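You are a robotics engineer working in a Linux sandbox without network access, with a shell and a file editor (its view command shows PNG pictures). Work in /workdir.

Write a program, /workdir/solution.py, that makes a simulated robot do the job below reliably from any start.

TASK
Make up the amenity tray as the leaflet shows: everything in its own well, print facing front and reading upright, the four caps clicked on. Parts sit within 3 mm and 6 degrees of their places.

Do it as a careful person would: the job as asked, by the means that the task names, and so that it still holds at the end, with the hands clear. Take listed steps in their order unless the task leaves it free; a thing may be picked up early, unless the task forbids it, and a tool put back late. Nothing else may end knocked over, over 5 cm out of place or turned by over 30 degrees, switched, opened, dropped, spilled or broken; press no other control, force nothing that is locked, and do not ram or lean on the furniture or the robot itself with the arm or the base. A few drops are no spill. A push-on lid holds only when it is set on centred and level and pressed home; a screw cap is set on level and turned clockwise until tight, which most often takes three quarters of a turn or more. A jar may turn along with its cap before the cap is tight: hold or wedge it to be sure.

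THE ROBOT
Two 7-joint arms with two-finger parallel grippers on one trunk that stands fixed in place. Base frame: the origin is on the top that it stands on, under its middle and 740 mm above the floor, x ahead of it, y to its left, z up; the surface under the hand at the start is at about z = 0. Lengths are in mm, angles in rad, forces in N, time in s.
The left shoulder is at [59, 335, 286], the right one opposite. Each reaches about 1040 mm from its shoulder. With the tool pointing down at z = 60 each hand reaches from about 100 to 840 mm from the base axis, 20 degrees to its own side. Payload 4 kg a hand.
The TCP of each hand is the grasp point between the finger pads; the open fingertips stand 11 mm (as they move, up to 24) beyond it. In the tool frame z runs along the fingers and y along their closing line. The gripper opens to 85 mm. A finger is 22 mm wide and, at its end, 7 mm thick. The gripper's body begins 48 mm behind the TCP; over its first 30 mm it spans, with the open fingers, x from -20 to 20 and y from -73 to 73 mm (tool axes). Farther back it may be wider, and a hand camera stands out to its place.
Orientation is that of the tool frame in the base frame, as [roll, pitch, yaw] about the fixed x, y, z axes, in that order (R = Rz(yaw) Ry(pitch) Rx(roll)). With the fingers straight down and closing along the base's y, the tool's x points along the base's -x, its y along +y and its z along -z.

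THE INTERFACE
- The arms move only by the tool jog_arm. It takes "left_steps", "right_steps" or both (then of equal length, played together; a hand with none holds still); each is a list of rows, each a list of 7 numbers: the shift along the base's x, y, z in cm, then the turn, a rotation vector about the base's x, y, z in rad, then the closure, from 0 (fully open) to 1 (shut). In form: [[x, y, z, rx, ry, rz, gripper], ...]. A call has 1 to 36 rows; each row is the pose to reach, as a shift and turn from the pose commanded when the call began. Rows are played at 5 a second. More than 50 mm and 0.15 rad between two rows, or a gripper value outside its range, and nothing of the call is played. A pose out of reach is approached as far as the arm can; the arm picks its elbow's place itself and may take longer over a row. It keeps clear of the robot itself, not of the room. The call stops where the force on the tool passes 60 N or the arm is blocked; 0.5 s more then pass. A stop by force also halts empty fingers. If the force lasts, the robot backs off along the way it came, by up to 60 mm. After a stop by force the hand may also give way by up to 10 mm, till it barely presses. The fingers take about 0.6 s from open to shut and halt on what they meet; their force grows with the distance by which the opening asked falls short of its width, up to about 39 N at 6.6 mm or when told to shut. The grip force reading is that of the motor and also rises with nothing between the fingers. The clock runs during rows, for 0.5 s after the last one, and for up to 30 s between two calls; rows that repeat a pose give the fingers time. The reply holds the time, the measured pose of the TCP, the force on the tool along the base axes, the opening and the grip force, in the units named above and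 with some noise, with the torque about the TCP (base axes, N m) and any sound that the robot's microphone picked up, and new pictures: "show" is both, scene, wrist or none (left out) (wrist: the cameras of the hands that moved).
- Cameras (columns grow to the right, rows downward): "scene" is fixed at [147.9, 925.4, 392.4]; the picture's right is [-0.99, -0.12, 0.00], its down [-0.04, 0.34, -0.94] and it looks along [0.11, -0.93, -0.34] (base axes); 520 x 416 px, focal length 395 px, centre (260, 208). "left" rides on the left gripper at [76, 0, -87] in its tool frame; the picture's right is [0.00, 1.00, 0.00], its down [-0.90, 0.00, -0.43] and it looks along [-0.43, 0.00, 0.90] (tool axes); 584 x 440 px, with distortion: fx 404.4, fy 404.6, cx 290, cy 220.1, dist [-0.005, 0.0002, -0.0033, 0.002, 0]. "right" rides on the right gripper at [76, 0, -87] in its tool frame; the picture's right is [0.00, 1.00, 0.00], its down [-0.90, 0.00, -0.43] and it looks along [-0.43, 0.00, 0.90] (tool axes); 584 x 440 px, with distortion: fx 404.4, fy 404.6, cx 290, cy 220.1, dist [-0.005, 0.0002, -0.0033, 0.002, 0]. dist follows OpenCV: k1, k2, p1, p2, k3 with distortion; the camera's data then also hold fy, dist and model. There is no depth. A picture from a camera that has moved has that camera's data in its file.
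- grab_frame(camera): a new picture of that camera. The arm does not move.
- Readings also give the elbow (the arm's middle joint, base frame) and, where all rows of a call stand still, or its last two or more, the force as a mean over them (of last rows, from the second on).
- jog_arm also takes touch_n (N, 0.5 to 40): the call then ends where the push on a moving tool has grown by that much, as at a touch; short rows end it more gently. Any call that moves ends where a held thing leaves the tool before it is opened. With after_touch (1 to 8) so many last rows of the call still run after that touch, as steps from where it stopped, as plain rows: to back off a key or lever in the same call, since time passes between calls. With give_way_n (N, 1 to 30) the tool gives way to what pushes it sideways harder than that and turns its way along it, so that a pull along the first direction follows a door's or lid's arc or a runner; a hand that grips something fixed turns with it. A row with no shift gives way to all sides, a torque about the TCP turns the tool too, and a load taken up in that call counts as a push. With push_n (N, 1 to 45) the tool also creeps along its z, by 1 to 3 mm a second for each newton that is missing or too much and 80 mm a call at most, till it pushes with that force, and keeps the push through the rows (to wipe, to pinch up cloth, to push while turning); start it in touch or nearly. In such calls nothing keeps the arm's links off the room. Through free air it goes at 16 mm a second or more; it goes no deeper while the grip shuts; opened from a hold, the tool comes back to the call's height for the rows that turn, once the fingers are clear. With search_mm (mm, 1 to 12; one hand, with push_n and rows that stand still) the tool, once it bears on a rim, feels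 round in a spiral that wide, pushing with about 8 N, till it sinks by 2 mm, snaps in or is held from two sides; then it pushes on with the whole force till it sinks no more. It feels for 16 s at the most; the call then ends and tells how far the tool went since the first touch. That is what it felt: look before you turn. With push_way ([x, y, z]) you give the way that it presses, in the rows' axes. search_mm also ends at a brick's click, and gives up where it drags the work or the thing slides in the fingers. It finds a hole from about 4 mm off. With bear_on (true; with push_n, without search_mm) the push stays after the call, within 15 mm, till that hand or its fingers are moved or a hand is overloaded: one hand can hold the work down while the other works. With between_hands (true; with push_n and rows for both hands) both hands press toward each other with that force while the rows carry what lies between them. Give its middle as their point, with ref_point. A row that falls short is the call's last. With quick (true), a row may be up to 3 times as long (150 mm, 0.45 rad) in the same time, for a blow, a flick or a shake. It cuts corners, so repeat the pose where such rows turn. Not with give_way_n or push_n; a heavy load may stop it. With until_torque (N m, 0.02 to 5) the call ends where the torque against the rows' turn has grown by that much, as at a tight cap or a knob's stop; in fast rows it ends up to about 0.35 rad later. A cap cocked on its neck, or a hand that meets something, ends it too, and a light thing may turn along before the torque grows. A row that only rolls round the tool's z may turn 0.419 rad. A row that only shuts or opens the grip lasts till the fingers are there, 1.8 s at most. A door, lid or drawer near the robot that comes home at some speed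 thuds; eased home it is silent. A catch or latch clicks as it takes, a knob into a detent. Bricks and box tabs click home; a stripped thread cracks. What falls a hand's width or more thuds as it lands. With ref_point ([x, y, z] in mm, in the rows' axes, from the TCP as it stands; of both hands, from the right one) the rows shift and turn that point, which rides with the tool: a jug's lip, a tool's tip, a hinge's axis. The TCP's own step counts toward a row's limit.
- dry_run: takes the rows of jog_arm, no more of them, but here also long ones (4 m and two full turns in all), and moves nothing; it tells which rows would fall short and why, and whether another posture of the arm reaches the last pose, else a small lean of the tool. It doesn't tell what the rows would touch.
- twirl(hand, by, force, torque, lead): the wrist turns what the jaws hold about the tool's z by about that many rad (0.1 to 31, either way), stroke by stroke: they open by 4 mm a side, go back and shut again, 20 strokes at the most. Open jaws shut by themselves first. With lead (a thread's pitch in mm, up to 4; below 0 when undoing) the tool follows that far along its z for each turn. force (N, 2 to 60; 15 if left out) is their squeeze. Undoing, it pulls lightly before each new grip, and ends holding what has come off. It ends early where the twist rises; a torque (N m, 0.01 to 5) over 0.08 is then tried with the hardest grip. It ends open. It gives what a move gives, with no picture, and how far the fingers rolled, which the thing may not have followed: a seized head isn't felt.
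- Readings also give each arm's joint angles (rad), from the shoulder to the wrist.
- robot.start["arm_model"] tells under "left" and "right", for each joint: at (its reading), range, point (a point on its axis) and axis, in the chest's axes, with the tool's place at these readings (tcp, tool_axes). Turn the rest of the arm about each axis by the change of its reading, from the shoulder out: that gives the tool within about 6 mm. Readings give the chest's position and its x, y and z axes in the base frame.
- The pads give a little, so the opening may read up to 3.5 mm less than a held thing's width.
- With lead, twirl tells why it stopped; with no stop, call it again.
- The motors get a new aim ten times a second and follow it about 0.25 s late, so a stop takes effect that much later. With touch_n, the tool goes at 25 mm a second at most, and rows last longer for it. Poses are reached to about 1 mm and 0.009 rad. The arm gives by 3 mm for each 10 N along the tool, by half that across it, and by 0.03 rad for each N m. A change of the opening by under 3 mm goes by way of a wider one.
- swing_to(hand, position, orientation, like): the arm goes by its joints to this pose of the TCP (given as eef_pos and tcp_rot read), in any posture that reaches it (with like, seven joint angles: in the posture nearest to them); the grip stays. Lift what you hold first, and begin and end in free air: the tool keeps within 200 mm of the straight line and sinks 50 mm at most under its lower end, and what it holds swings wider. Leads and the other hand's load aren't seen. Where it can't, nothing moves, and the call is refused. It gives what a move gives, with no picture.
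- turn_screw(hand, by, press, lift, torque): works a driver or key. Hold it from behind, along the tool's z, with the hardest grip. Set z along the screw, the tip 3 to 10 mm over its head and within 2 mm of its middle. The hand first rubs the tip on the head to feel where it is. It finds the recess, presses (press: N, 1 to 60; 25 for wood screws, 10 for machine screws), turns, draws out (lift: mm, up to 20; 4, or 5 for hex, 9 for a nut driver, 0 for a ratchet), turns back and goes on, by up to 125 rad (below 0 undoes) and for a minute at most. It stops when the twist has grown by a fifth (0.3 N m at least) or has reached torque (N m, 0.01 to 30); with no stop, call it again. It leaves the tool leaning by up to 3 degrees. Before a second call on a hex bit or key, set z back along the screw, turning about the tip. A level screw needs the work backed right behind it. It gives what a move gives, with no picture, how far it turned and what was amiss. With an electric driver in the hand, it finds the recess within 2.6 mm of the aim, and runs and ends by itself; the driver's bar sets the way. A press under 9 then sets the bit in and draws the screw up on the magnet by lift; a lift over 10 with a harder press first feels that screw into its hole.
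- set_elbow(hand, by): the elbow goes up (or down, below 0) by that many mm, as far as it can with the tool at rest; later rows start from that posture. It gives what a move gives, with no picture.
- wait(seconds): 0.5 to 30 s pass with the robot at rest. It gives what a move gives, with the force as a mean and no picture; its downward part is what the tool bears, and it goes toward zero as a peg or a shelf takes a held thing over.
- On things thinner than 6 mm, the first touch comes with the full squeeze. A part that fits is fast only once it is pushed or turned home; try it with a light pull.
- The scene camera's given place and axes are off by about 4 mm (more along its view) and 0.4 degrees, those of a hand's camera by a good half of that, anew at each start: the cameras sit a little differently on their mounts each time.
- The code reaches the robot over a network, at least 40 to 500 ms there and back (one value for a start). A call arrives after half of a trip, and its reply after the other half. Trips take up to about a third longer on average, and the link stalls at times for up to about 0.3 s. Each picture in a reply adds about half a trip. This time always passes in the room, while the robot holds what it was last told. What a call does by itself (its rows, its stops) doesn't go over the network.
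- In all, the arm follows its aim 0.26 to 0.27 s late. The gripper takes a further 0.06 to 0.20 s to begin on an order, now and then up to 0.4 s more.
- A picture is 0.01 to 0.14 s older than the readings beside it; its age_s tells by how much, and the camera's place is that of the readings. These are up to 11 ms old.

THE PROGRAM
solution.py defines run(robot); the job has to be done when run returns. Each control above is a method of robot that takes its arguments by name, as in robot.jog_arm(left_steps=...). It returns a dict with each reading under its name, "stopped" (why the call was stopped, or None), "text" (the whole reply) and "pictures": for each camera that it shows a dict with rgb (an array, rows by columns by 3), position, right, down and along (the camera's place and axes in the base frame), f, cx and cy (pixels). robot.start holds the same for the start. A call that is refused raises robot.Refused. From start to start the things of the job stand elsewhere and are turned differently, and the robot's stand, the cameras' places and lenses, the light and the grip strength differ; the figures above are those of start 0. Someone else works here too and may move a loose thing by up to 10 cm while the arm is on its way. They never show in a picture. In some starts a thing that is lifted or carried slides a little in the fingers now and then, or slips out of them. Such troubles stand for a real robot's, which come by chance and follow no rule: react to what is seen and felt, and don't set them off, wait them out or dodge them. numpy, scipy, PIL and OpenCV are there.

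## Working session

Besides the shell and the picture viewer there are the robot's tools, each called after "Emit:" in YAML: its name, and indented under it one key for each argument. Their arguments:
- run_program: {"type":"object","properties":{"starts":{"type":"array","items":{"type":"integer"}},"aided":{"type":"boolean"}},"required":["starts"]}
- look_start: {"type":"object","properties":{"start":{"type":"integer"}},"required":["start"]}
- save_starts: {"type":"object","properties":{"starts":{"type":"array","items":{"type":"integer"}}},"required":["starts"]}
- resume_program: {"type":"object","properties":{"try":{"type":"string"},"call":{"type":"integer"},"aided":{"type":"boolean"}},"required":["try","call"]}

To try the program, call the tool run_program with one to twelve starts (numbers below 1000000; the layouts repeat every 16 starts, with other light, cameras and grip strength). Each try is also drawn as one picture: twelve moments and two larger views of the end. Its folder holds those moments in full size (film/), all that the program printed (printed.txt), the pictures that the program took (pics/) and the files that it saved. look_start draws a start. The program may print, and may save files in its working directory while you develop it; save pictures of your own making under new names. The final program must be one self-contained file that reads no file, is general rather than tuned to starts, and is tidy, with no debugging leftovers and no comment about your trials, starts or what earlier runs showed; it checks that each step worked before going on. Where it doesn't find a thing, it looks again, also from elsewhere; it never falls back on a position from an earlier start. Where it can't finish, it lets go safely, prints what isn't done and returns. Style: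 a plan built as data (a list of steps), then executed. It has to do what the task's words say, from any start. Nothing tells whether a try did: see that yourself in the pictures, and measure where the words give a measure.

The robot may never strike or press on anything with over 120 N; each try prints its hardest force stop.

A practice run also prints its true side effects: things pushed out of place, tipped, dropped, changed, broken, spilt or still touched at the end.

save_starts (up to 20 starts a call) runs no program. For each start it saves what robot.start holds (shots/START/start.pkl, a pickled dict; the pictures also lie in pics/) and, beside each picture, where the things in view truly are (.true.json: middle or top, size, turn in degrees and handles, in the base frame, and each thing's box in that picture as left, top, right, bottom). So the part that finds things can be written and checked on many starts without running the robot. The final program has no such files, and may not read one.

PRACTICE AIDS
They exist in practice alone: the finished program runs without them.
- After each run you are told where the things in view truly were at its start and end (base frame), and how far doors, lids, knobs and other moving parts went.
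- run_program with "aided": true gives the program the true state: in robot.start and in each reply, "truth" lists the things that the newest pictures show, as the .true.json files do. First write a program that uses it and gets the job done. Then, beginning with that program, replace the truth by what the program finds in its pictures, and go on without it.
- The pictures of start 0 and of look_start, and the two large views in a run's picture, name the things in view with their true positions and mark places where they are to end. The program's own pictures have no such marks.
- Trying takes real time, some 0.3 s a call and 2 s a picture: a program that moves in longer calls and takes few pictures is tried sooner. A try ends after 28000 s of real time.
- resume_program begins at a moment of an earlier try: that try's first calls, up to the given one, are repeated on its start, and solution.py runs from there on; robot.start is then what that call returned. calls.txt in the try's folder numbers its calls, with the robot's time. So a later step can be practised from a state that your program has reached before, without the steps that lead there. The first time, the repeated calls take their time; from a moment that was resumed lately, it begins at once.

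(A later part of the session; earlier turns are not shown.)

```bash
cd /workdir && cat src/a_head.py src/b_things.py src/c_view.py
```

```text
"""Make up the amenity tray as the leaflet shows.

The hand cameras are calibrated on the tray, the parts are found by colour and
fitted by their edges, and each one is then picked up, measured in the hand, set
into its well and checked. Lengths are in mm, angles in rad, poses are 4 x 4.
"""
import itertools
from contextlib import suppress
from dataclasses import dataclass, field
from functools import cached_property, lru_cache

import cv2
import numpy as np
from scipy import ndimage
from scipy.optimize import least_squares
from scipy.spatial.transform import Rotation

# ------------------------------------------------------------------ geometry

X, Y, Z = np.eye(3)
DOWN = np.diag([-1.0, 1.0, -1.0, 1.0])


class Trouble(Exception):
    """A step did not work; the message says what was seen or felt."""


class NoWay(Trouble):
    """A hand cannot get to a pose, and has not set out for it."""


def make_pose(axes, place):
    pose = np.eye(4)
    pose[:3, :3], pose[:3, 3] = axes, place
    return pose


def shift(x=0.0, y=0.0, z=0.0):
    return make_pose(np.eye(3), (x, y, z))


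def turn(vector):
    return make_pose(cv2.Rodrigues(np.asarray(vector, float))[0], 0.0)


def nudge(six):
    """The pose given by three shifts and a rotation vector."""
    return shift(*six[:3]) @ turn(six[3:])


def standing(x, y, yaw, z=0.0):
    return shift(x, y, z) @ turn(Z * yaw)


def inverse(pose):
    return make_pose(pose[:3, :3].T, -pose[:3, 3] @ pose[:3, :3])


def carry(pose, points):
    """Points of a frame (or of a stack of frames) in the frame above it."""
    return points @ np.swapaxes(pose[..., :3, :3], -1, -2) + (
        pose[:3, 3] if pose.ndim == 2 else pose[..., None, :3, 3])


def turn_vector(pose):
    return Rotation.from_matrix(pose[:3, :3]).as_rotvec()


def angle_between(pose, other):
    return length(turn_vector(pose @ inverse(other)))


def yaw_of(pose):
    """The turn about the vertical that is left when the lean is taken out."""
    return np.arctan2(pose[1, 0] - pose[0, 1], pose[0, 0] + pose[1, 1])


def lean_of(pose):
    return np.arccos(np.clip(pose[2, 2], -1.0, 1.0))


def wrap(angle):
    return (angle + np.pi) % (2 * np.pi) - np.pi


def length(vectors):
    return np.linalg.norm(vectors, axis=-1)


def unit(vectors):
    return vectors / np.maximum(length(vectors), 1e-9)[..., None]


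def compass(count):
    """So many level unit vectors, evenly spread."""
    angles = np.arange(count) * 2 * np.pi / count
    return np.c_[np.cos(angles), np.sin(angles), np.zeros(count)]


@dataclass
class Solid:
    """A box about its middle; its upright edges may be rounded, up to a cylinder."""
    pose: np.ndarray
    half: tuple
    radius: float = 0.0

    def moved(self, pose):
        return Solid(pose @ self.pose, self.half, self.radius)

    def distance(self, points):
        out = np.abs((points - self.pose[:3, 3]) @ self.pose[:3, :3]) - self.half
        a, b, up = out[..., 0] + self.radius, out[..., 1] + self.radius, out[..., 2]
        side = np.hypot(np.maximum(a, 0), np.maximum(b, 0)) + np.minimum(np.maximum(a, b), 0) - self.radius
        return np.hypot(np.maximum(side, 0), np.maximum(up, 0)) + np.minimum(np.maximum(side, up), 0)


def cylinder(radius, low, high, x=0.0, y=0.0):
    return Solid(shift(x, y, (low + high) / 2), (radius, radius, (high - low) / 2), radius)


def block(width, depth, height):
    return Solid(shift(z=height / 2), (width / 2, depth / 2, height / 2))


def clearance(points, radii, solids, enough=40.0):
    """The narrowest gap between balls and solids, as far as it is under `enough`."""
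    flat = points.reshape(-1, 3)
    low, high = flat.min(0), flat.max(0)
    gap = enough
    for solid in solids:
        middle = solid.pose[:3, 3]
        if length(middle - np.clip(middle, low, high)) - length(np.array(solid.half)) - np.max(radii) < gap:
            gap = min(gap, np.min(solid.distance(points) - radii))
    return gap


def outline(x, y, z, width, depth=None, spacing=4.0):
    """Points and tangents round a level rectangle, or round a circle if it has no depth."""
    if depth is None:
        out = compass(int(np.pi * width / spacing))
        return out * width / 2 + (x, y, z), np.cross(Z, out)
    corners = np.array([(-1, -1, 0), (1, -1, 0), (1, 1, 0), (-1, 1, 0)]) * (width / 2, depth / 2, 0) + (x, y, z)
    return joined(segment(a, b, spacing) for a, b in zip(corners, np.roll(corners, -1, 0)))


def segment(a, b, spacing):
    count = max(int(length(b - a) / spacing) - 1, 1)
    return np.linspace(a, b, count + 2)[1:-1], np.tile(unit(b - a), (count, 1))


def joined(pieces):
    return tuple(np.concatenate(column) for column in zip(*pieces))


# ------------------------------------------------------------------ the hand

FULL_OPENING = 85.0
CAMERA = np.array([76.0, 0.0, -87.0])


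def fingertip(opening):
    """How far the fingertips stand beyond the TCP; they swing on a 57.5 mm link."""
    return np.sqrt(57.5 ** 2 - (opening / 2 - 5.7) ** 2) - 33.2


@lru_cache(maxsize=None)
def hand_balls(opening):
    """The hand as balls in the tool frame: middles and radii."""
    pad, tip = opening / 2, fingertip(opening)
    half = [(x, pad + out, tip - back, 0.0) for x in (-11, -4, 4, 11)
            for out, back in ((0, 0), (7, 0), (0, 12), (0, 24), (13.5, 7), (13.5, 17), (13.5, 28), (13.5, 38))]
    for x in (-9, 9):
        half += [(x * 1.3, pad + 9, tip - 47, 9), (x, 0, -61, 13), (x, 18, -64, 13), (x, 38, -75, 13)]
        half += [(x, y, z, 9) for y, z in np.linspace((pad + 25, tip - 52), (64, -78), 4)]
    half += [(58, 28, -152, 25)]
    middle = [(83, 0, -100, 27), (-38, 0, -102, 30), (58, 0, -152, 25), (0, 0, -110, 42), (0, 0, -140, 44)]
    middle += [(0, 0, z, 52) for z in range(-175, -330, -35)]
    balls = np.vstack([half, np.array(half) * (1, -1, 1, 1), middle])
    return balls[:, :3], balls[:, 3]


def finger_solids(opening):
    """What the fingers hide from the hand's own camera, in the tool frame."""
    pad, tip = opening / 2, fingertip(opening)
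    return [solid for side in (-1, 1) for solid in (
        Solid(shift(0, side * (pad + 7), tip - 19), (12.5, 8.5, 20.5)),
        Solid(shift(0, side * (pad + 17), tip - 58), (21, 19, 21)))]


# ------------------------------------------------------------------ the things

TRAY_TOP, WELL_FLOOR = 18.0, 6.0
TABLE = Solid(shift(300, 0, -50), (1000, 1500, 50))
LEAFLET_SOLIDS = [Solid(turn(X * -0.524) @ shift(z=153), (216, 6, 159)), block(425, 193, 6).moved(shift(y=96)),
                  block(425, 20, 170).moved(shift(y=115))]
CARD_BLOCK, CARD_FOOT = block(80, 32, 14), 3.0
WELLS = [*((x, 58, 31.7) for x in (-170, -124, -78, -32)), (20, 66, 57.3, 3.5), (85, 50, 57.7), (157, 50, 57.7),
         (-100, -12, 171.7, 25.7), (-100, -64, 171.7, 25.7), (55, -42, 57.8, 77.8),
         (150, -18, 53.7, 21.7), (150, -68, 53.7, 21.7)]  # x, y, then diameter or width and depth
TRAY_EDGES = joined(outline(x, y, TRAY_TOP, *size) for x, y, *size in [(0, 0, 400, 190), *WELLS])
TRAY = block(400, 190, TRAY_TOP)
QUARTER_TURNS = [make_pose(axes, 0.0) for axes in Rotation.create_group("O").as_matrix()]


class Shape:
    """A surface through level rings (half width, half depth, corner radius, height), kept as its edges."""

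    def __init__(self, rings, spacing=3.0):
        wide, deep, radius, _ = np.max(rings, 0)
        arc = np.linspace(0, np.pi / 2, int(radius / 2) + 4 if radius else 1)
        grid = np.array([[(sx * (w - r) + r * np.cos(a), sy * (d - r) + r * np.sin(a), z)
                          for i, (sx, sy) in enumerate(((1, 1), (-1, 1), (-1, -1), (1, -1)))
                          for a in (arc[:-1] if radius == wide else arc) + i * np.pi / 2] for w, d, r, z in rings])
        onward = np.roll(grid, -1, 1)
        sides = unit(np.cross((onward - grid)[:-1], grid[1:] - grid[:-1]))
        faces = np.concatenate([[np.tile(-Z, (grid.shape[1], 1))], sides, [np.tile(Z, (grid.shape[1], 1))]])
        edges = [(grid[i, j], onward[i, j], faces[i + 1, j], faces[i, j]) for i, j in np.ndindex(grid.shape[:2])]
        edges += [(grid[i, j], grid[i + 1, j], sides[i, j - 1], sides[i, j]) for i, j in np.ndindex(sides.shape[:2])]
        self.points, self.tangents, self.left, self.right = joined(
            np.broadcast_arrays(*segment(a, b, spacing), left, right) for a, b, left, right in edges)
        self.sharp = np.sum(self.left * self.right, 1) < 0.55
        self.vertices = grid.reshape(-1, 3)
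        self.size = np.array([2 * wide, 2 * deep, grid[..., 2].max()])
        self.middle = Z * self.size[2] / 2
        self.round = radius == wide
        self.flips = [shift(*self.middle) @ flip @ shift(*-self.middle) for flip in QUARTER_TURNS
                      if np.allclose(np.abs(carry(flip, self.size)), self.size, atol=4.1)]  # these hardly change its outline

    def foot(self, pose):
        """The height of its lowest point."""
        return carry(pose, self.vertices)[:, 2].min()

    def edges(self, eye):
        """Points and tangents of the edges seen from a place in its frame, and which of them are its outline."""
        left, right = (np.sum(face * (eye - self.points), 1) > 0 for face in (self.left, self.right))
        keep = (left != right) | (self.sharp & left)
        return self.points[keep], (self.tangents * np.where(left, -1, 1)[:, None])[keep], (left != right)[keep]


def turned_shape(*profile):
    return Shape([(radius, radius, radius, height) for radius, height in profile])


def box_shape(width, depth, height):
    return Shape([(width / 2, depth / 2, 0, 0), (width / 2, depth / 2, 0, height)], spacing=min(3, depth / 3))


def pebble_shape(width, depth, height, radius):
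    bulges = [(radius * np.sin(a), radius * (1 - np.cos(a))) for a in np.radians([20, 45, 70, 90])]
    rings = [(width / 2 - radius + out, depth / 2 - radius + out, out, z) for out, z in bulges]
    return Shape(rings + [(*ring, height - z) for *ring, z in rings[::-1]])


class Lettering:
    """Lines of print (text, half width, bottom, top) as a grid of spots on a face, flat or bent round a bottle."""
    GRAIN = 0.5

    def __init__(self, face, lines, radius=1e6):
        _, halves, bottoms, tops = zip(*lines)
        across, up = np.meshgrid(np.arange(-max(halves) - 1, max(halves) + 1.1, self.GRAIN),
                                 np.arange(min(bottoms) - 2.5, max(tops) + 2.1, self.GRAIN))
        ink = np.zeros(across.shape)
        for text, half, bottom, top in lines:
            sheet = cv2.putText(np.zeros((200, 1000), np.uint8), text, (50, 130), cv2.FONT_HERSHEY_SIMPLEX, 3, 1, 12)
            left, upper, wide, high = cv2.boundingRect(sheet)
            ink += ndimage.map_coordinates(ndimage.gaussian_filter(sheet * (0.6 if text == "-" else 1.0), 3), (
                upper + (top - up) / (top - bottom) * high, left + (across + half) / (2 * half) * wide), order=1)
        self.ink = self.detail(ndimage.gaussian_filter(ink, 1))
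        normals = np.dstack([np.sin(across / radius), 0 * up, np.cos(across / radius)])
        self.spots = carry(face, (normals - Z) * radius + up[..., None] * Y)
        self.normals = normals @ face[:3, :3].T
        self.face = face @ shift(y=up.mean())

    @staticmethod
    def detail(grid):
        """What is left of the grid's values without grain and shading."""
        grid = ndimage.gaussian_filter(grid, 1)
        return grid - ndimage.gaussian_filter1d(grid, 6, axis=0)


def front_face(depth):
    return shift(y=-depth / 2) @ turn(X * np.pi / 2)


@dataclass(eq=False)
class Kind:
    """What parts of one sort share. Their frame has its origin under the middle, the print facing -y."""
    shape: Shape
    solids: list
    sure: tuple  # a sighting needs these shares of the outline and of the colour
    pinches: list  # closing direction, width, reluctance
    heights: tuple  # where it may be pinched, best first
    bite: float  # how far the fingertips go past that point
    lettering: Lettering = None
    turns: int = 1  # in how many turns it fits its place
    sink: float = TRAY_TOP - WELL_FLOOR  # how deep it goes into or over what takes it
    aside: float = 0.0  # the pinch is so far off the middle, to keep one end in the camera's view
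    squeeze: float = 12.0  # the opening asked falls so far short of its width; cartons bear little

    @cached_property
    def grasps(self):
        """Ways to hold it: reluctance, width, and the tool's pose in its frame."""
        grasps = []
        for (across, width, cost), (rank, height), angle in itertools.product(
                self.pinches, enumerate(self.heights), np.radians(range(0, 360, 15))):
            along = carry(turn(across * angle), Y if across[2] else -Z)
            point = self.shape.middle if across[2] else Z * height + np.cross(Z, across) * self.aside
            tool = make_pose(np.c_[np.cross(across, along), across, along], point + along * (self.bite - fingertip(width)))
            points, radii = hand_balls(width)
            if clearance(carry(tool, points[radii > 0]), radii[radii > 0], self.solids) > 1:
                grasps.append((cost + rank, width, tool))
        return grasps

    @cached_property
    def rests(self):
        """Ways to rest on a level, with its middle over the origin, and how many holds each is from upright."""
        rests = []
        for way in (0 * Z, X, -X, Y, -Y, 2 * X):
            pose = turn(way * np.pi / 2) @ shift(*-self.shape.middle)
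            direct = any(np.allclose(way, across) for across, _, _ in self.pinches)
            rests.append((int(way.any()) * (2 - direct), shift(z=-self.shape.foot(pose)) @ pose))
        return rests


def both_ways(*pinches):
    return [(sign * across, width, cost) for across, width, cost in pinches for sign in (1, -1)]


BOTTLE = Kind(
    turned_shape((15, 0), (15, 54), (7, 72)), [cylinder(15, 0, 57), cylinder(8, 57, 72)], sure=(0.7, 0.3),
    pinches=[(way, 30, 1 + way[0]) for way in compass(24)], heights=(40, 47), bite=10,
    lettering=Lettering(turn(Z * -0.03) @ front_face(30), radius=15, lines=[
        ("Bramelune", 12.8, 41, 45), ("-", 7.5, 38.4, 39), ("-", 16, 31, 35.5), ("35 ml", 9.3, 23, 28.5)]))
CAP = Kind(
    turned_shape((11.4, 0), (11.4, 15)), [cylinder(11.5, 0, 15)], sure=(0.9, 0.55),
    pinches=both_ways((X, 23, 0)), heights=(6.5, 9.5), bite=4, turns=24, sink=10, squeeze=23)
CARD = Kind(
    box_shape(56, 3, 70), [block(56, 3, 70)], sure=(0.55, 0.2),
    pinches=both_ways((Y, 3, 0), (X, 56, 6)), heights=(50, 60), bite=10,
    lettering=Lettering(front_face(3), [("Bramelune", 19.5, 53.5, 59.5), ("-", 11, 46.3, 47.3), ("WELCOME", 24, 30.5, 37.5)]))
GLASS = Kind(
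    turned_shape((27, 0), (28, 85)), [cylinder(28, 0, 85)], sure=(0.88, 0.7),
    pinches=both_ways((X, 56, 0)), heights=(68, 76, 55), bite=12, turns=24)
KIT = Kind(
    box_shape(170, 24, 26), [block(170, 24, 26)], sure=(0.5, 0.5),
    pinches=both_ways((Y, 24, 0), (Z, 26, 0)), heights=(17.5, 20.5, 23), bite=3, aside=15, squeeze=4.5,
    lettering=Lettering(shift(z=26), [("DENTAL KIT", 40, -5, 5)]))
DISH = Kind(
    Shape([(28, 38, 6, 0), (28, 38, 6, 25.7)]), [block(56, 76, 26)], sure=(0.5, 0.75),
    pinches=both_ways((X, 56, 0), (Y, 76, 4)), heights=(17.5, 20.5, 23), bite=3, turns=2)
SOAP = Kind(
    pebble_shape(42, 62, 22, 5.4), [block(42, 62, 22)], sure=(0.55, 0.8),
    pinches=both_ways((X, 42, 0), (Y, 62, 1)), heights=(14.5, 17, 20), bite=3, turns=2, sink=10)
BOX = Kind(
    box_shape(52, 20, 56), [block(52, 20, 56)], sure=(0.62, 0.5),
    pinches=both_ways((Y, 20, 0), (X, 52, 1.5)), heights=(40, 46, 51), bite=8, squeeze=4.5,
    lettering=Lettering(front_face(20), [
        ("Bramelune", 18, 42.5, 48), ("-", 10.5, 36.3, 37.3), ("-", 22, 23, 30.5), ("-", 16, 8, 18)]))


@dataclass(eq=False)
class Part:
    """A step of the plan, and what is known of its part so far."""
    name: str
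    kind: Kind
    colour: str
    place: np.ndarray  # its pose on the tray
    rests_on: str = "tray"
    pose: np.ndarray = None
    last_place: np.ndarray = None
    in_view: bool = False
    print_seen: bool = False
    has_fallen: bool = False
    placed: bool = False
    failed_holds: list = field(default_factory=list)

    @property
    def middle(self):
        return carry(self.pose, self.kind.shape.middle)

    @property
    def solids(self):
        return [] if self.pose is None else [solid.moved(self.pose) for solid in self.kind.solids]


def make_plan():
    """The leaflet's steps in their order."""
    bottles = [("shampoo", "orange", -170), ("conditioner", "cream", -124),
               ("bath gel", "green", -78), ("body lotion", "pink", -32)]
    return [
        *(Part(name, BOTTLE, colour, shift(x, 58, WELL_FLOOR)) for name, colour, x in bottles),
        *(Part(f"cap of the {name}", CAP, "black", shift(x, 58, WELL_FLOOR + 62), name) for name, _, x in bottles),
        Part("welcome card", CARD, "red", shift(20, 66, WELL_FLOOR)),
        Part("left glass", GLASS, "table", shift(85, 50, WELL_FLOOR)),
        Part("right glass", GLASS, "table", shift(157, 50, WELL_FLOOR)),
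        Part("blue dental kit", KIT, "blue", shift(-100, -12, WELL_FLOOR)),
        Part("white dental kit", KIT, "white", shift(-100, -64, WELL_FLOOR)),
        Part("soap dish", DISH, "white", shift(55, -42, WELL_FLOOR)),
        Part("yellow soap", SOAP, "yellow", shift(55, -42, WELL_FLOOR + 16), "soap dish"),
        Part("shower cap box", BOX, "teal", shift(150, -18, WELL_FLOOR)),
        Part("cotton pads box", BOX, "purple", shift(150, -68, WELL_FLOOR)),
    ]


# ------------------------------------------------------------------ pictures

# Colours as the logarithms of red and of blue over green, with white at zero.
TINTS = {
    "table": [(-0.125, -0.055), (-0.19, -0.07)], "neutral": [(0, 0.01)], "cream": [(0.025, -0.11)],
    "wood": [(0.12, -0.07), (0.24, -0.16)],
    "orange": [(0.43, -0.62), (0.5, -0.9)], "green": [(-0.3, -0.25), (-0.5, -0.38)], "pink": [(0.3, 0.02)],
    "red": [(0.85, -0.1), (0.7, -0.25)], "blue": [(-0.3, 0.3)], "yellow": [(0.1, -0.52)], "teal": [(-0.52, 0)], "purple": [(0.18, 0.31)],
}
PALE = {"white": (-0.45, "neutral"), "paper": (-0.2, "neutral", "cream"), "table": (-0.75, "table")}  # least brightness


class View:
    """A picture of a hand's camera, with the hand's state when it was taken."""

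    def __init__(self, arm):
        picture = arm.reply["pictures"][arm.side]
        self.arm, self.tool, self.opening = arm, arm.pose, arm.read("width")
        self.rgb = np.asarray(picture["rgb"], np.float32)
        axes = Rotation.from_matrix(np.c_[picture["right"], picture["down"], picture["along"]]).as_matrix()
        self.given = make_pose(axes, picture["position"])
        self.focal = np.array([picture["f"], picture.get("fy", picture["f"])])
        self.centre = np.array([picture["cx"], picture["cy"]])
        self.distortion = picture.get("dist", np.zeros(5))
        self.size = np.array(self.rgb.shape[1::-1])
        self.fingers = [solid.moved(self.tool) for solid in finger_solids(self.opening)]

    @property
    def pose(self):
        return self.given @ self.arm.lens_fix

    @property
    def eye(self):
        return self.pose[:3, 3]

    def logs(self):
        """Each pixel's tint as the camera gives it, and the logarithm of its brightness."""
        logs = np.log(cv2.GaussianBlur(self.rgb, (0, 0), 0.7) + 10)
        return logs[..., ::2] - logs[..., 1:2], logs.mean(2)

    @cached_property
    def shades(self):
        """The number of each pixel's nearest tint, and the logarithm of its brightness over the table's."""
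        tint, light = self.logs()
        red, blue = (tint[..., i] - np.float32(self.arm.colour_cast[i]) for i in (0, 1))
        nearest = np.argmin([np.min([(red - r) ** 2 + (blue - b) ** 2 for r, b in tints], 0)
                             for tints in TINTS.values()], 0).astype(np.uint8)
        return nearest, light - (np.median(light[nearest == 0]) if np.mean(nearest == 0) > 0.05 else 5.1)

    def colour(self, name):
        """Where the picture has this colour."""
        nearest, light = self.shades

        def tinted(*names):
            return np.isin(list(TINTS), names)[nearest]

        if name == "black":
            mask = tinted("neutral", "cream", "table") & (light < -0.75) | tinted("neutral") & (light < -0.25)
        elif name in PALE:
            mask = tinted(*PALE[name][1:]) & (light > PALE[name][0])
        else:
            mask = tinted(name)
        return mask.astype(np.float32)

    @cached_property
    def open_field(self):
        """Where the picture shows neither the fingers nor its own border."""
        mask = np.zeros(self.size[::-1], np.float32)
        mask[2:-2, 2:-2] = 1
        for solid in self.fingers:
            corners = np.array(list(itertools.product((-1, 1), repeat=3))) * solid.half
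            fill_hull(mask, self.project(carry(solid.pose, corners)), 0)
        return mask

    def project(self, points):
        local = carry(inverse(self.pose), points)
        depth = np.maximum(local[..., 2], 0.3 * length(local[..., :2]) + 1e-6)
        x, y = local[..., 0] / depth, local[..., 1] / depth
        k1, k2, p1, p2, k3 = self.distortion
        r = x * x + y * y
        gain = 1 + r * (k1 + r * (k2 + r * k3))
        return np.stack([x * gain + 2 * p1 * x * y + p2 * (r + 2 * x * x),
                         y * gain + 2 * p2 * x * y + p1 * (r + 2 * y * y)], -1) * self.focal + self.centre

    def on_level(self, pixels, height):
        """Where the rays of these pixels meet a level plane (without the slight distortion)."""
        flat = (np.asarray(pixels) - self.centre) / self.focal
        rays = np.concatenate([flat, np.ones_like(flat[..., :1])], -1) @ self.pose[:3, :3].T
        return self.eye + rays * (height - self.eye[2]) / np.minimum(rays[..., 2:], -0.05)

    def sees(self, points, solids=(), border=3):
        pixels = self.project(points)
        inside = np.all((pixels > border) & (pixels < self.size - 1 - border), -1)
        return inside & in_sight(self.eye, points, [*self.fingers, *solids])


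def in_sight(eye, points, solids):
    """Which points no solid hides from the eye."""
    free = np.ones(points.shape[:-1], bool)
    middle = points.reshape(-1, 3).mean(0)
    sight, extent = middle - eye, length(points - middle).max()
    for solid in solids:
        offset = solid.pose[:3, 3] - eye
        if length(offset - sight * np.clip(offset @ sight / (sight @ sight), 0, 1)) > extent + np.linalg.norm(solid.half):
            continue
        start = carry(inverse(solid.pose), eye)
        ray = carry(inverse(solid.pose), points) - start + 1e-9
        ends = (np.multiply.outer((-1, 1), solid.half) - start) / ray[..., None, :]
        enter, leave = ends.min(-2).max(-1), ends.max(-2).min(-1)
        if solid.radius:
            a, b = np.sum(ray[..., :2] ** 2, -1), ray[..., :2] @ start[:2]
            root = np.sqrt(np.maximum(b * b - a * (start[:2] @ start[:2] - solid.radius ** 2), 0))
            enter, leave = np.maximum(enter, (-b - root) / a), np.minimum(leave, (root - b) / a)
        free &= np.maximum(enter, 0) >= np.minimum(leave, 1 - 0.5 / length(ray))
    return free


def fill_hull(mask, pixels, value=1):
    cv2.fillConvexPoly(mask, cv2.convexHull(np.round(pixels * 8).astype(np.int32)), value, shift=3)
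    return mask


def colour_cast(views):
    """How far a camera's tints are off, told by the commonest pale green in its pictures: the table's."""
    tints = np.concatenate([tint[light > 4.2][::7] for tint, light in map(View.logs, views)])
    tints = tints[(tints.sum(1) < -0.12) & (tints.sum(1) > -0.3)]
    middle = np.median(tints, 0)
    for _ in range(5):
        middle = np.median(tints[length(tints - middle) < np.percentile(length(tints - middle), 50)], 0)
    return middle - TINTS["table"][0]


def sample(image, pixels):
    """The image's values at pixels of any shape."""
    flat = pixels.reshape(-1, 2).astype(np.float32)
    padded = np.resize(flat, (len(flat) // 1024 + 1, 1024, 2))
    values = cv2.remap(image, padded, None, cv2.INTER_LINEAR, borderMode=cv2.BORDER_REPLICATE)
    return values.reshape(-1, *image.shape[2:])[:len(flat)].reshape(pixels.shape[:-1] + image.shape[2:])
```

```bash
cd /workdir && cat src/d_fit.py src/e_find.py src/e_print.py
```

```text
# ------------------------------------------------------------------ fitting edges

PROFILE_STEP = 0.5


class Crossings:
    """Short lines through a picture, across the places where a model's edges should be."""

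    def __init__(self, view, pose, points, tangents, reach):
        self.view, self.points = view, points
        self.pixels = view.project(carry(pose, points))
        along = unit(view.project(carry(pose, points + 0.1 * tangents)) - self.pixels)
        self.normals = np.c_[along[:, 1], -along[:, 0]]
        self.offsets = np.arange(-np.ceil(reach) - 1, np.ceil(reach) + 1.1, PROFILE_STEP)
        self.lines = self.pixels[:, None] + self.offsets[:, None] * self.normals[:, None]
        colours = np.mean([sample(view.rgb, self.lines + along[:, None] * side) for side in (-1, 0, 1)], 0)
        self.strength = length(ndimage.gaussian_filter1d(colours, 1.3, axis=1, order=1, mode="nearest")) / PROFILE_STEP

    def moved(self, pose):
        """How far along its line each edge lies at this pose, in pixels."""
        return np.sum((self.view.project(carry(pose, self.points)) - self.pixels) * self.normals, -1)

    def found(self, spread, contrast=8.0):
        """The offset of the best edge near the middle of each line, and a weight for it."""
        before, here, after = self.strength[:, :-2], self.strength[:, 1:-1], self.strength[:, 2:]
        peaks = here * (here >= before) * (here > after)
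        at = np.arange(len(peaks)), np.argmax(np.sqrt(peaks) * np.exp(-0.5 * (self.offsets[1:-1] / spread) ** 2), 1)
        between = 0.5 * (before[at] - after[at]) / np.minimum(before[at] - 2 * here[at] + after[at], -1e-6)
        return self.offsets[1:-1][at[1]] + np.clip(between, -1, 1) * PROFILE_STEP, np.clip(peaks[at] / contrast - 0.3, 0, 1)


def tray_crossings(view, tray, solids, reach):
    points, tangents = TRAY_EDGES
    seen = view.sees(carry(tray, points), solids, reach + 2)
    return Crossings(view, tray, points[seen], tangents[seen], reach)


def fit_tray(views, tray, solids, calibrate=False):
    """The tray's pose from its edges and, if asked, the camera's true place on the hand."""
    arm, guess = views[0].arm, tray
    for reach in (8, 4, 2):
        sets = [tray_crossings(view, tray, solids, reach) for view in views]
        edges = [crossings.found(0.7 * reach) for crossings in sets]
        fix = np.r_[arm.lens_fix[:3, 3], turn_vector(arm.lens_fix)]

        def misfit(numbers):
            if calibrate:
                arm.lens_fix = nudge(numbers[3:])
            pose = tray @ standing(*numbers[:3])
            change = inverse(guess) @ pose  # held back a little, for pictures that show few edges
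            return np.concatenate([*((c.moved(pose) - offset) * weight for c, (offset, weight) in zip(sets, edges)),
                                   np.tile([*change[:2, 3] / 12, yaw_of(change) * 40], 9)])

        best = least_squares(misfit, np.r_[0, 0, 0, fix if calibrate else []], loss="cauchy", f_scale=0.2 * reach, x_scale="jac")
        misfit(best.x)
        tray = tray @ standing(*best.x[:3])
    weight = np.concatenate([weight for _, weight in edges])
    return tray, np.mean((np.abs(best.fun[:len(weight)]) < 1) & (weight > 0.3))


def say_of(slopes):
    """A weight for each edge point that is greater where few others tell the same, as at a long box's ends."""
    return np.sum(slopes * np.linalg.solve(slopes @ slopes.T + np.eye(len(slopes)), slopes), 0) ** 0.7


def fit_part(views, part, pose, frame, spread, solids):
    """A part's pose by its edges, and the share of its outline that is found there.

    It may be off the given pose by about `spread`: three shifts and three turns in `frame`.
    """
    spread = np.asarray(spread, float)
    basis = np.diag(spread)[spread > 0]
    contrast = 2.5 if part.kind is GLASS else 5.0
    scatter = np.random.default_rng(0).normal(size=(1500, len(basis)))
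    scatter[0] = 0

    def pose_at(numbers):
        return frame @ nudge(numbers @ basis) @ inverse(frame) @ pose

    def cross(numbers, reach):
        now, sets, is_outline = pose_at(numbers), [], []
        for view in views:
            points, tangents, outer = part.kind.shape.edges(carry(inverse(now), view.eye))
            seen = view.sees(carry(now, points), solids)
            sets.append(Crossings(view, now, points[seen], tangents[seen], reach))
            is_outline += list(outer[seen])
        nudged = [pose_at(numbers + 0.01 * way) for way in np.eye(len(basis))]
        return sets, np.hstack([[crossings.moved(near) * 100 for near in nudged] for crossings in sets]), np.array(is_outline)

    numbers = np.zeros(len(basis))
    _, slopes, is_outline = cross(numbers, 1)
    if is_outline.sum() < 10:
        return pose, 0.0
    pixels = np.percentile(length(slopes.T), 90)
    colours = [view.colour(part.colour) * (part.kind is not GLASS) for view in views]
    for scale in (1.0, 0.3):
        sets, slopes, is_outline = cross(numbers, 2.5 * scale * pixels + 2)
        inside = np.vstack([sample(colour, crossings.lines) for colour, crossings in zip(colours, sets)])
        merit = np.tanh(np.vstack([crossings.strength for crossings in sets]) / (2 * contrast))
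        merit -= is_outline[:, None] * 5 * ndimage.gaussian_filter1d(inside, 3, axis=1, order=1, mode="nearest")
        merit *= say_of(slopes)[:, None]
        step = np.zeros(len(basis))
        for width in scale * np.array([1.0, 0.4, 0.15]):
            blurred = ndimage.gaussian_filter1d(merit, 1 + 0.25 * width * pixels, axis=1, mode="constant")
            trials = step + scatter * width
            at = np.clip(np.round((trials @ slopes - sets[0].offsets[0]) / PROFILE_STEP), 0, merit.shape[1] - 1)
            total = blurred[np.arange(len(merit)), at.astype(int)].sum(1)
            step = trials[np.argmax(total * (1 - 0.02 * length(numbers + trials) ** 2))]
        numbers = numbers + step
    for reach in (3, 2):
        sets, slopes, is_outline = cross(numbers, reach)
        offset, weight = joined(crossings.found(0.6 * reach, contrast) for crossings in sets)
        slopes, numbers = np.vstack([slopes, is_outline]), np.r_[numbers, 0]  # blur may swell the whole outline
        for _ in range(5):
            trust = 0.3 * weight / (1 + (offset / (0.3 * reach)) ** 2)
            step = np.linalg.solve((slopes * trust) @ slopes.T + np.eye(len(slopes)), (slopes * trust) @ offset - numbers)
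            numbers, offset = numbers + step, offset - step @ slopes
        numbers, offset = numbers[:-1], offset + 0.5 * numbers[-1]
    say = is_outline * say_of(slopes[:-1])
    return pose_at(numbers), np.sum(say * weight * (np.abs(offset) < 1.2)) / (say.sum() + 1e-9)


def fit_resting(view, part, pose, solids, slack):
    """As fit_part, for a part that can only have slid on what it rests on."""
    shape = part.kind.shape
    middle = carry(pose, shape.middle)
    spin = 0 if shape.round and abs(pose[2, 2]) > 0.99 else slack / length((carry(pose, shape.vertices) - middle)[:, :2]).max()
    return fit_part([view], part, pose, shift(*middle), (slack, slack, 0, 0, 0, spin), solids)


# ------------------------------------------------------------------ finding things

CELL = 4.0
AROUND = compass(24)[:, :2]
MAP_CELLS = np.stack(np.meshgrid(np.arange(-100, 900, CELL), np.arange(-1000, 1000, CELL), [0.0], indexing="ij"), -1)[:, :, 0]


def colour_maps(views, names, height):
    """For each cell of the map, the share of the views that show each of these colours there."""
    sums, count = np.zeros((len(names), *MAP_CELLS.shape[:2]), np.float32), 1e-3
    for view in views:
        pixels = view.project(MAP_CELLS + Z * height)
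        seen = sample(view.open_field, pixels)
        sums += [sample(view.colour(name), pixels) * seen for name in names]
        count = count + seen
    return sums / count


def best_match(evidence, pattern, yaws):
    """The standing pose at which a pattern (a function of points in its frame) best matches a map."""
    steps = np.arange(-62, 63) * CELL
    patch = np.stack(np.meshgrid(steps, steps, [0.0], indexing="ij"), -1)[:, :, 0]
    matches = []
    for yaw in yaws:
        kernel = pattern(carry(turn(Z * -yaw), patch)).astype(np.float32)
        match = cv2.filter2D(evidence, -1, kernel / np.abs(kernel).sum(), borderType=cv2.BORDER_CONSTANT)
        matches.append((match.max(), *MAP_CELLS.reshape(-1, 3)[match.argmax(), :2], yaw))
    score, *numbers = max(matches)
    return standing(*numbers), score


def find_tray(views):
    def pattern(points):
        out = TRAY.distance(points + Z * 9)
        wells = np.any([length(points[..., :2] - (x, y)) < size[0] / 2 if len(size) == 1 else
                        np.all(np.abs(points[..., :2] - (x, y)) < np.array(size) / 2, -1) for x, y, *size in WELLS], 0)
        return np.where((out < 0) & ~wells, 1, -1) * (out < 16)

    wood, table, cream = colour_maps(views, ("wood", "table", "cream"), TRAY_TOP)
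    return best_match(wood - table - cream, pattern, np.radians(np.arange(0, 360, 2.5)))


def find_leaflet(views):
    """The middle of the leaflet's foot: a strip of paper with the table before it and beside it."""
    def pattern(points):
        x, y = np.abs(points[..., 0]), points[..., 1]
        return np.where((x < 210) & (y > 0), 1, -1) * (x < 230) * (y > -16) * (y < np.where(x > 190, 50, 16))

    paper, table = colour_maps(views, ("paper", "table"), 8.0)
    return best_match(paper - table, pattern, np.radians(np.arange(-130, -49, 2)))


def find_table(views):
    """The corners of the table top, as a contour in x and y."""
    green = ndimage.binary_opening(colour_maps(views, ["table"], 0.0)[0] > 0.5, iterations=3)
    labels, _ = ndimage.label(green)
    return cv2.convexHull(MAP_CELLS[labels == np.argmax(np.bincount(labels[green]))][:, :2].astype(np.float32))


def extents(pixels):
    """How far a set of pixels reaches in each of the directions round it."""
    return np.max(pixels @ AROUND.T, -2)


def patches(view, part):
    """The extents of the patches of a part's colour."""
    own = cv2.morphologyEx(view.colour(part.colour) * view.open_field, cv2.MORPH_OPEN, np.ones((2, 2)))
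    scale = view.focal[0] / view.eye[2]
    mask = cv2.morphologyEx(own, cv2.MORPH_CLOSE, np.ones((int(2 * scale) * 2 + 1,) * 2)).astype(np.uint8)
    hulls = map(cv2.convexHull, cv2.findContours(mask, cv2.RETR_EXTERNAL, cv2.CHAIN_APPROX_SIMPLE)[0])
    face = np.prod(np.sort(part.kind.shape.size)[::2]) * scale ** 2
    return [extents(hull[:, 0]) for hull in hulls if max(0.1 * face, 40) < cv2.contourArea(hull) < 40 * face]


def patch_misfit(drawn, patch):
    """The shift that lays drawn extents best over a patch's, and by how much they then stand out all round."""
    slide = (patch - drawn) @ AROUND * 2 / len(AROUND)
    return slide, drawn + slide @ AROUND.T - patch


def patch_guesses(view, part, rest):
    """Poses at which the part, resting in this way, would cover a patch of its colour."""
    shape = part.kind.shape
    middle = carry(rest, shape.middle)
    yaws = [0] if shape.round and abs(rest[2, 2]) > 0.99 else np.radians(range(-180, 180 if shape.round else 0, 4))
    for patch in patches(view, part):
        centre = patch_misfit(0, patch)[0]
        place = view.on_level(centre, middle[2])
        poses = np.array([standing(*place[:2], yaw) for yaw in yaws]) @ shift(*-middle[:2]) @ rest
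        slides, spare = patch_misfit(extents(view.project(carry(poses, shape.vertices))), patch)
        best = np.argmin(np.mean(np.maximum(spare, -3 * spare), 1))
        size = np.mean(patch)
        if -0.3 * size < np.mean(spare[best]) < 1.3 * size:
            loose = AROUND[np.argmax(spare[best])] * spare[best].max()
            for end in (0, 1, -1) if length(loose) > 6 else (0,):
                yield shift(*(view.on_level(centre + slides[best] + end * loose, middle[2]) - place)) @ poses[best]


def glass_guesses(view, height):
    """Poses at which a standing glass's faint, darker outline shows on the table."""
    radius, tall = GLASS.shape.size[0] / 2, GLASS.shape.size[2]
    light = cv2.GaussianBlur(view.logs()[1], (0, 0), 1.2)
    plain = cv2.erode(view.colour("table") * view.open_field, np.ones((5, 5)))
    slope = np.dstack(np.gradient(light)[::-1])
    slope *= (plain / np.maximum(length(slope), 0.02))[..., None]
    columns, rows = np.meshgrid(np.arange(0, view.size[0], 3), np.arange(0, view.size[1], 3))
    places = view.on_level(np.dstack([columns, rows]), height + tall / 2) - Z * tall / 2
    score = 0
    for out in compass(24):
        rim_is_outline = (places + out * radius - view.eye) @ out > 0
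        points = places + out * radius + Z * tall * rim_is_outline[..., None]
        pixels = view.project(points)
        along = unit(view.project(points + np.cross(out, Z)) - pixels)
        score = score + np.sum(sample(slope, pixels) * along[..., ::-1] * (1, -1), -1) / 24
    return [shift(*place) for place in places[(score > 0.35) & (score == ndimage.maximum_filter(score, 9))]]


def colour_share(view, part, pose, solids):
    """The share of the part's colour inside its outline, less the share just outside."""
    shape = part.kind.shape
    if part.kind is GLASS and shape.foot(pose) > 3:
        return 1.0  # off the table it has no colour to go by
    points, _, is_outline = shape.edges(carry(inverse(pose), view.eye))
    rim, middle = carry(pose, points[is_outline]), carry(pose, shape.middle)
    sight = unit(middle - view.eye)
    outward = unit(rim - middle - np.outer((rim - middle) @ sight, sight))
    colour = view.colour(part.colour)

    def share(spots):
        seen = view.sees(spots, solids)
        return np.sum(sample(colour, view.project(spots)) * seen) / max(seen.sum(), 0.5 * len(spots))

    inside = share(np.vstack([middle + (rim - middle) * t for t in (0.3, 0.55, 0.7, 0.85)]))
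    return inside if part.kind is GLASS else inside - share(rim + 7 * outward)


def share_in_view(view, part, pose, solids):
    """How much of the part's outline this view could show."""
    points, _, is_outline = part.kind.shape.edges(carry(inverse(pose), view.eye))
    return view.sees(carry(pose, points[is_outline]), solids).mean()


def distance_between(part, pose, other):
    """How far apart the part's corners are in two poses, at the most."""
    return length(carry(pose - other, part.kind.shape.vertices)).max()


def turned_like(part, pose, other):
    """Of the poses that give the part the same outline, the one nearest to another."""
    if part.kind.shape.round:
        return pose @ turn(Z * yaw_of(inverse(pose) @ other))
    return min((pose @ flip for flip in part.kind.shape.flips), key=lambda twin: angle_between(twin, other))


def sighting(view, part, guess, solids, slack=4.0):
    """The part's pose near a guess, and a mark for it that is 1 or more where it is surely there."""
    pose, support = fit_resting(view, part, guess, solids, slack)
    if support > 0.3 and distance_between(part, pose, guess) > 1.5 * slack:
        pose, support = fit_resting(view, part, pose, solids, slack)
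    return pose, support / part.kind.sure[0] * np.clip(colour_share(view, part, pose, solids) / part.kind.sure[1], 0, 1)


# ------------------------------------------------------------------ reading print

def print_match(view, part, pose, solids):
    """How well the picture shows the part's print where this pose has it; zero if that place can't be seen."""
    lettering = part.kind.lettering
    spots = carry(pose, lettering.spots)
    seen = np.sum((lettering.normals @ pose[:3, :3].T) * unit(view.eye - spots), -1) > 0.22
    if seen.mean() > 0.55:
        seen &= view.sees(spots, solids)
    if seen.mean() <= 0.55:
        return 0.0
    found = lettering.detail(np.log(sample(view.rgb, view.project(spots)).mean(-1) + 10))[seen]
    ink = lettering.ink[seen] * (-1 if part.kind is BOTTLE or part.colour == "white" else 1)
    return found @ ink / np.sqrt((found @ found + 0.015 ** 2 * len(ink)) * (ink @ ink))


def print_normal(part, pose):
    return (pose @ part.kind.lettering.face)[:3, 2]


def faces_eye(part, pose, eye):
    """Whether the print would be read well from there: not too flat on, a bottle's from its front."""
    x, _, z = unit(carry(inverse(pose @ part.kind.lettering.face), eye))
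    return z > 0.35 and abs(x) < 0.5 * z if part.kind.shape.round else z > 0.48


def lookalikes(part, degrees):
    """The poses that its outline leaves open; a round part's in these turns."""
    shape = part.kind.shape
    if shape.round:
        return [part.pose @ turn(Z * angle) for angle in np.radians(degrees)]
    poses = [part.pose @ flip for flip in shape.flips if part.has_fallen or flip[2, 2] > 0.5]
    poses.sort(key=lambda pose: 3 * lean_of(pose) + angle_between(pose, part.pose))
    return [shift(z=shape.foot(part.pose) - shape.foot(pose)) @ pose for pose in poses]


def read_print(view, part, solids):
    """Of the poses that its outline leaves open, the one that the part's print shows, and how well."""
    def best_of(poses, offsets):
        trials = list(itertools.product(poses, offsets))
        marks = [print_match(view, part, pose @ shift(*offset), solids) for pose, offset in trials]
        return *trials[np.argmax(marks)], max(marks)

    poses = lookalikes(part, range(0, 360, 6))
    if not part.kind.shape.round:
        return best_of(poses, np.outer(np.linspace(-1.6, 1.6, 5), print_normal(part, np.eye(4))))[::2]
    pose, offset, _ = best_of(poses, np.outer(np.linspace(-2.6, 2.6, 5), Z))
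    poses = [pose @ turn(Z * angle) for angle in np.radians(np.arange(-5, 5.1, 0.5))]
    return best_of(poses, offset + np.outer((-0.5, 0, 0.5), Z))[::2]
```

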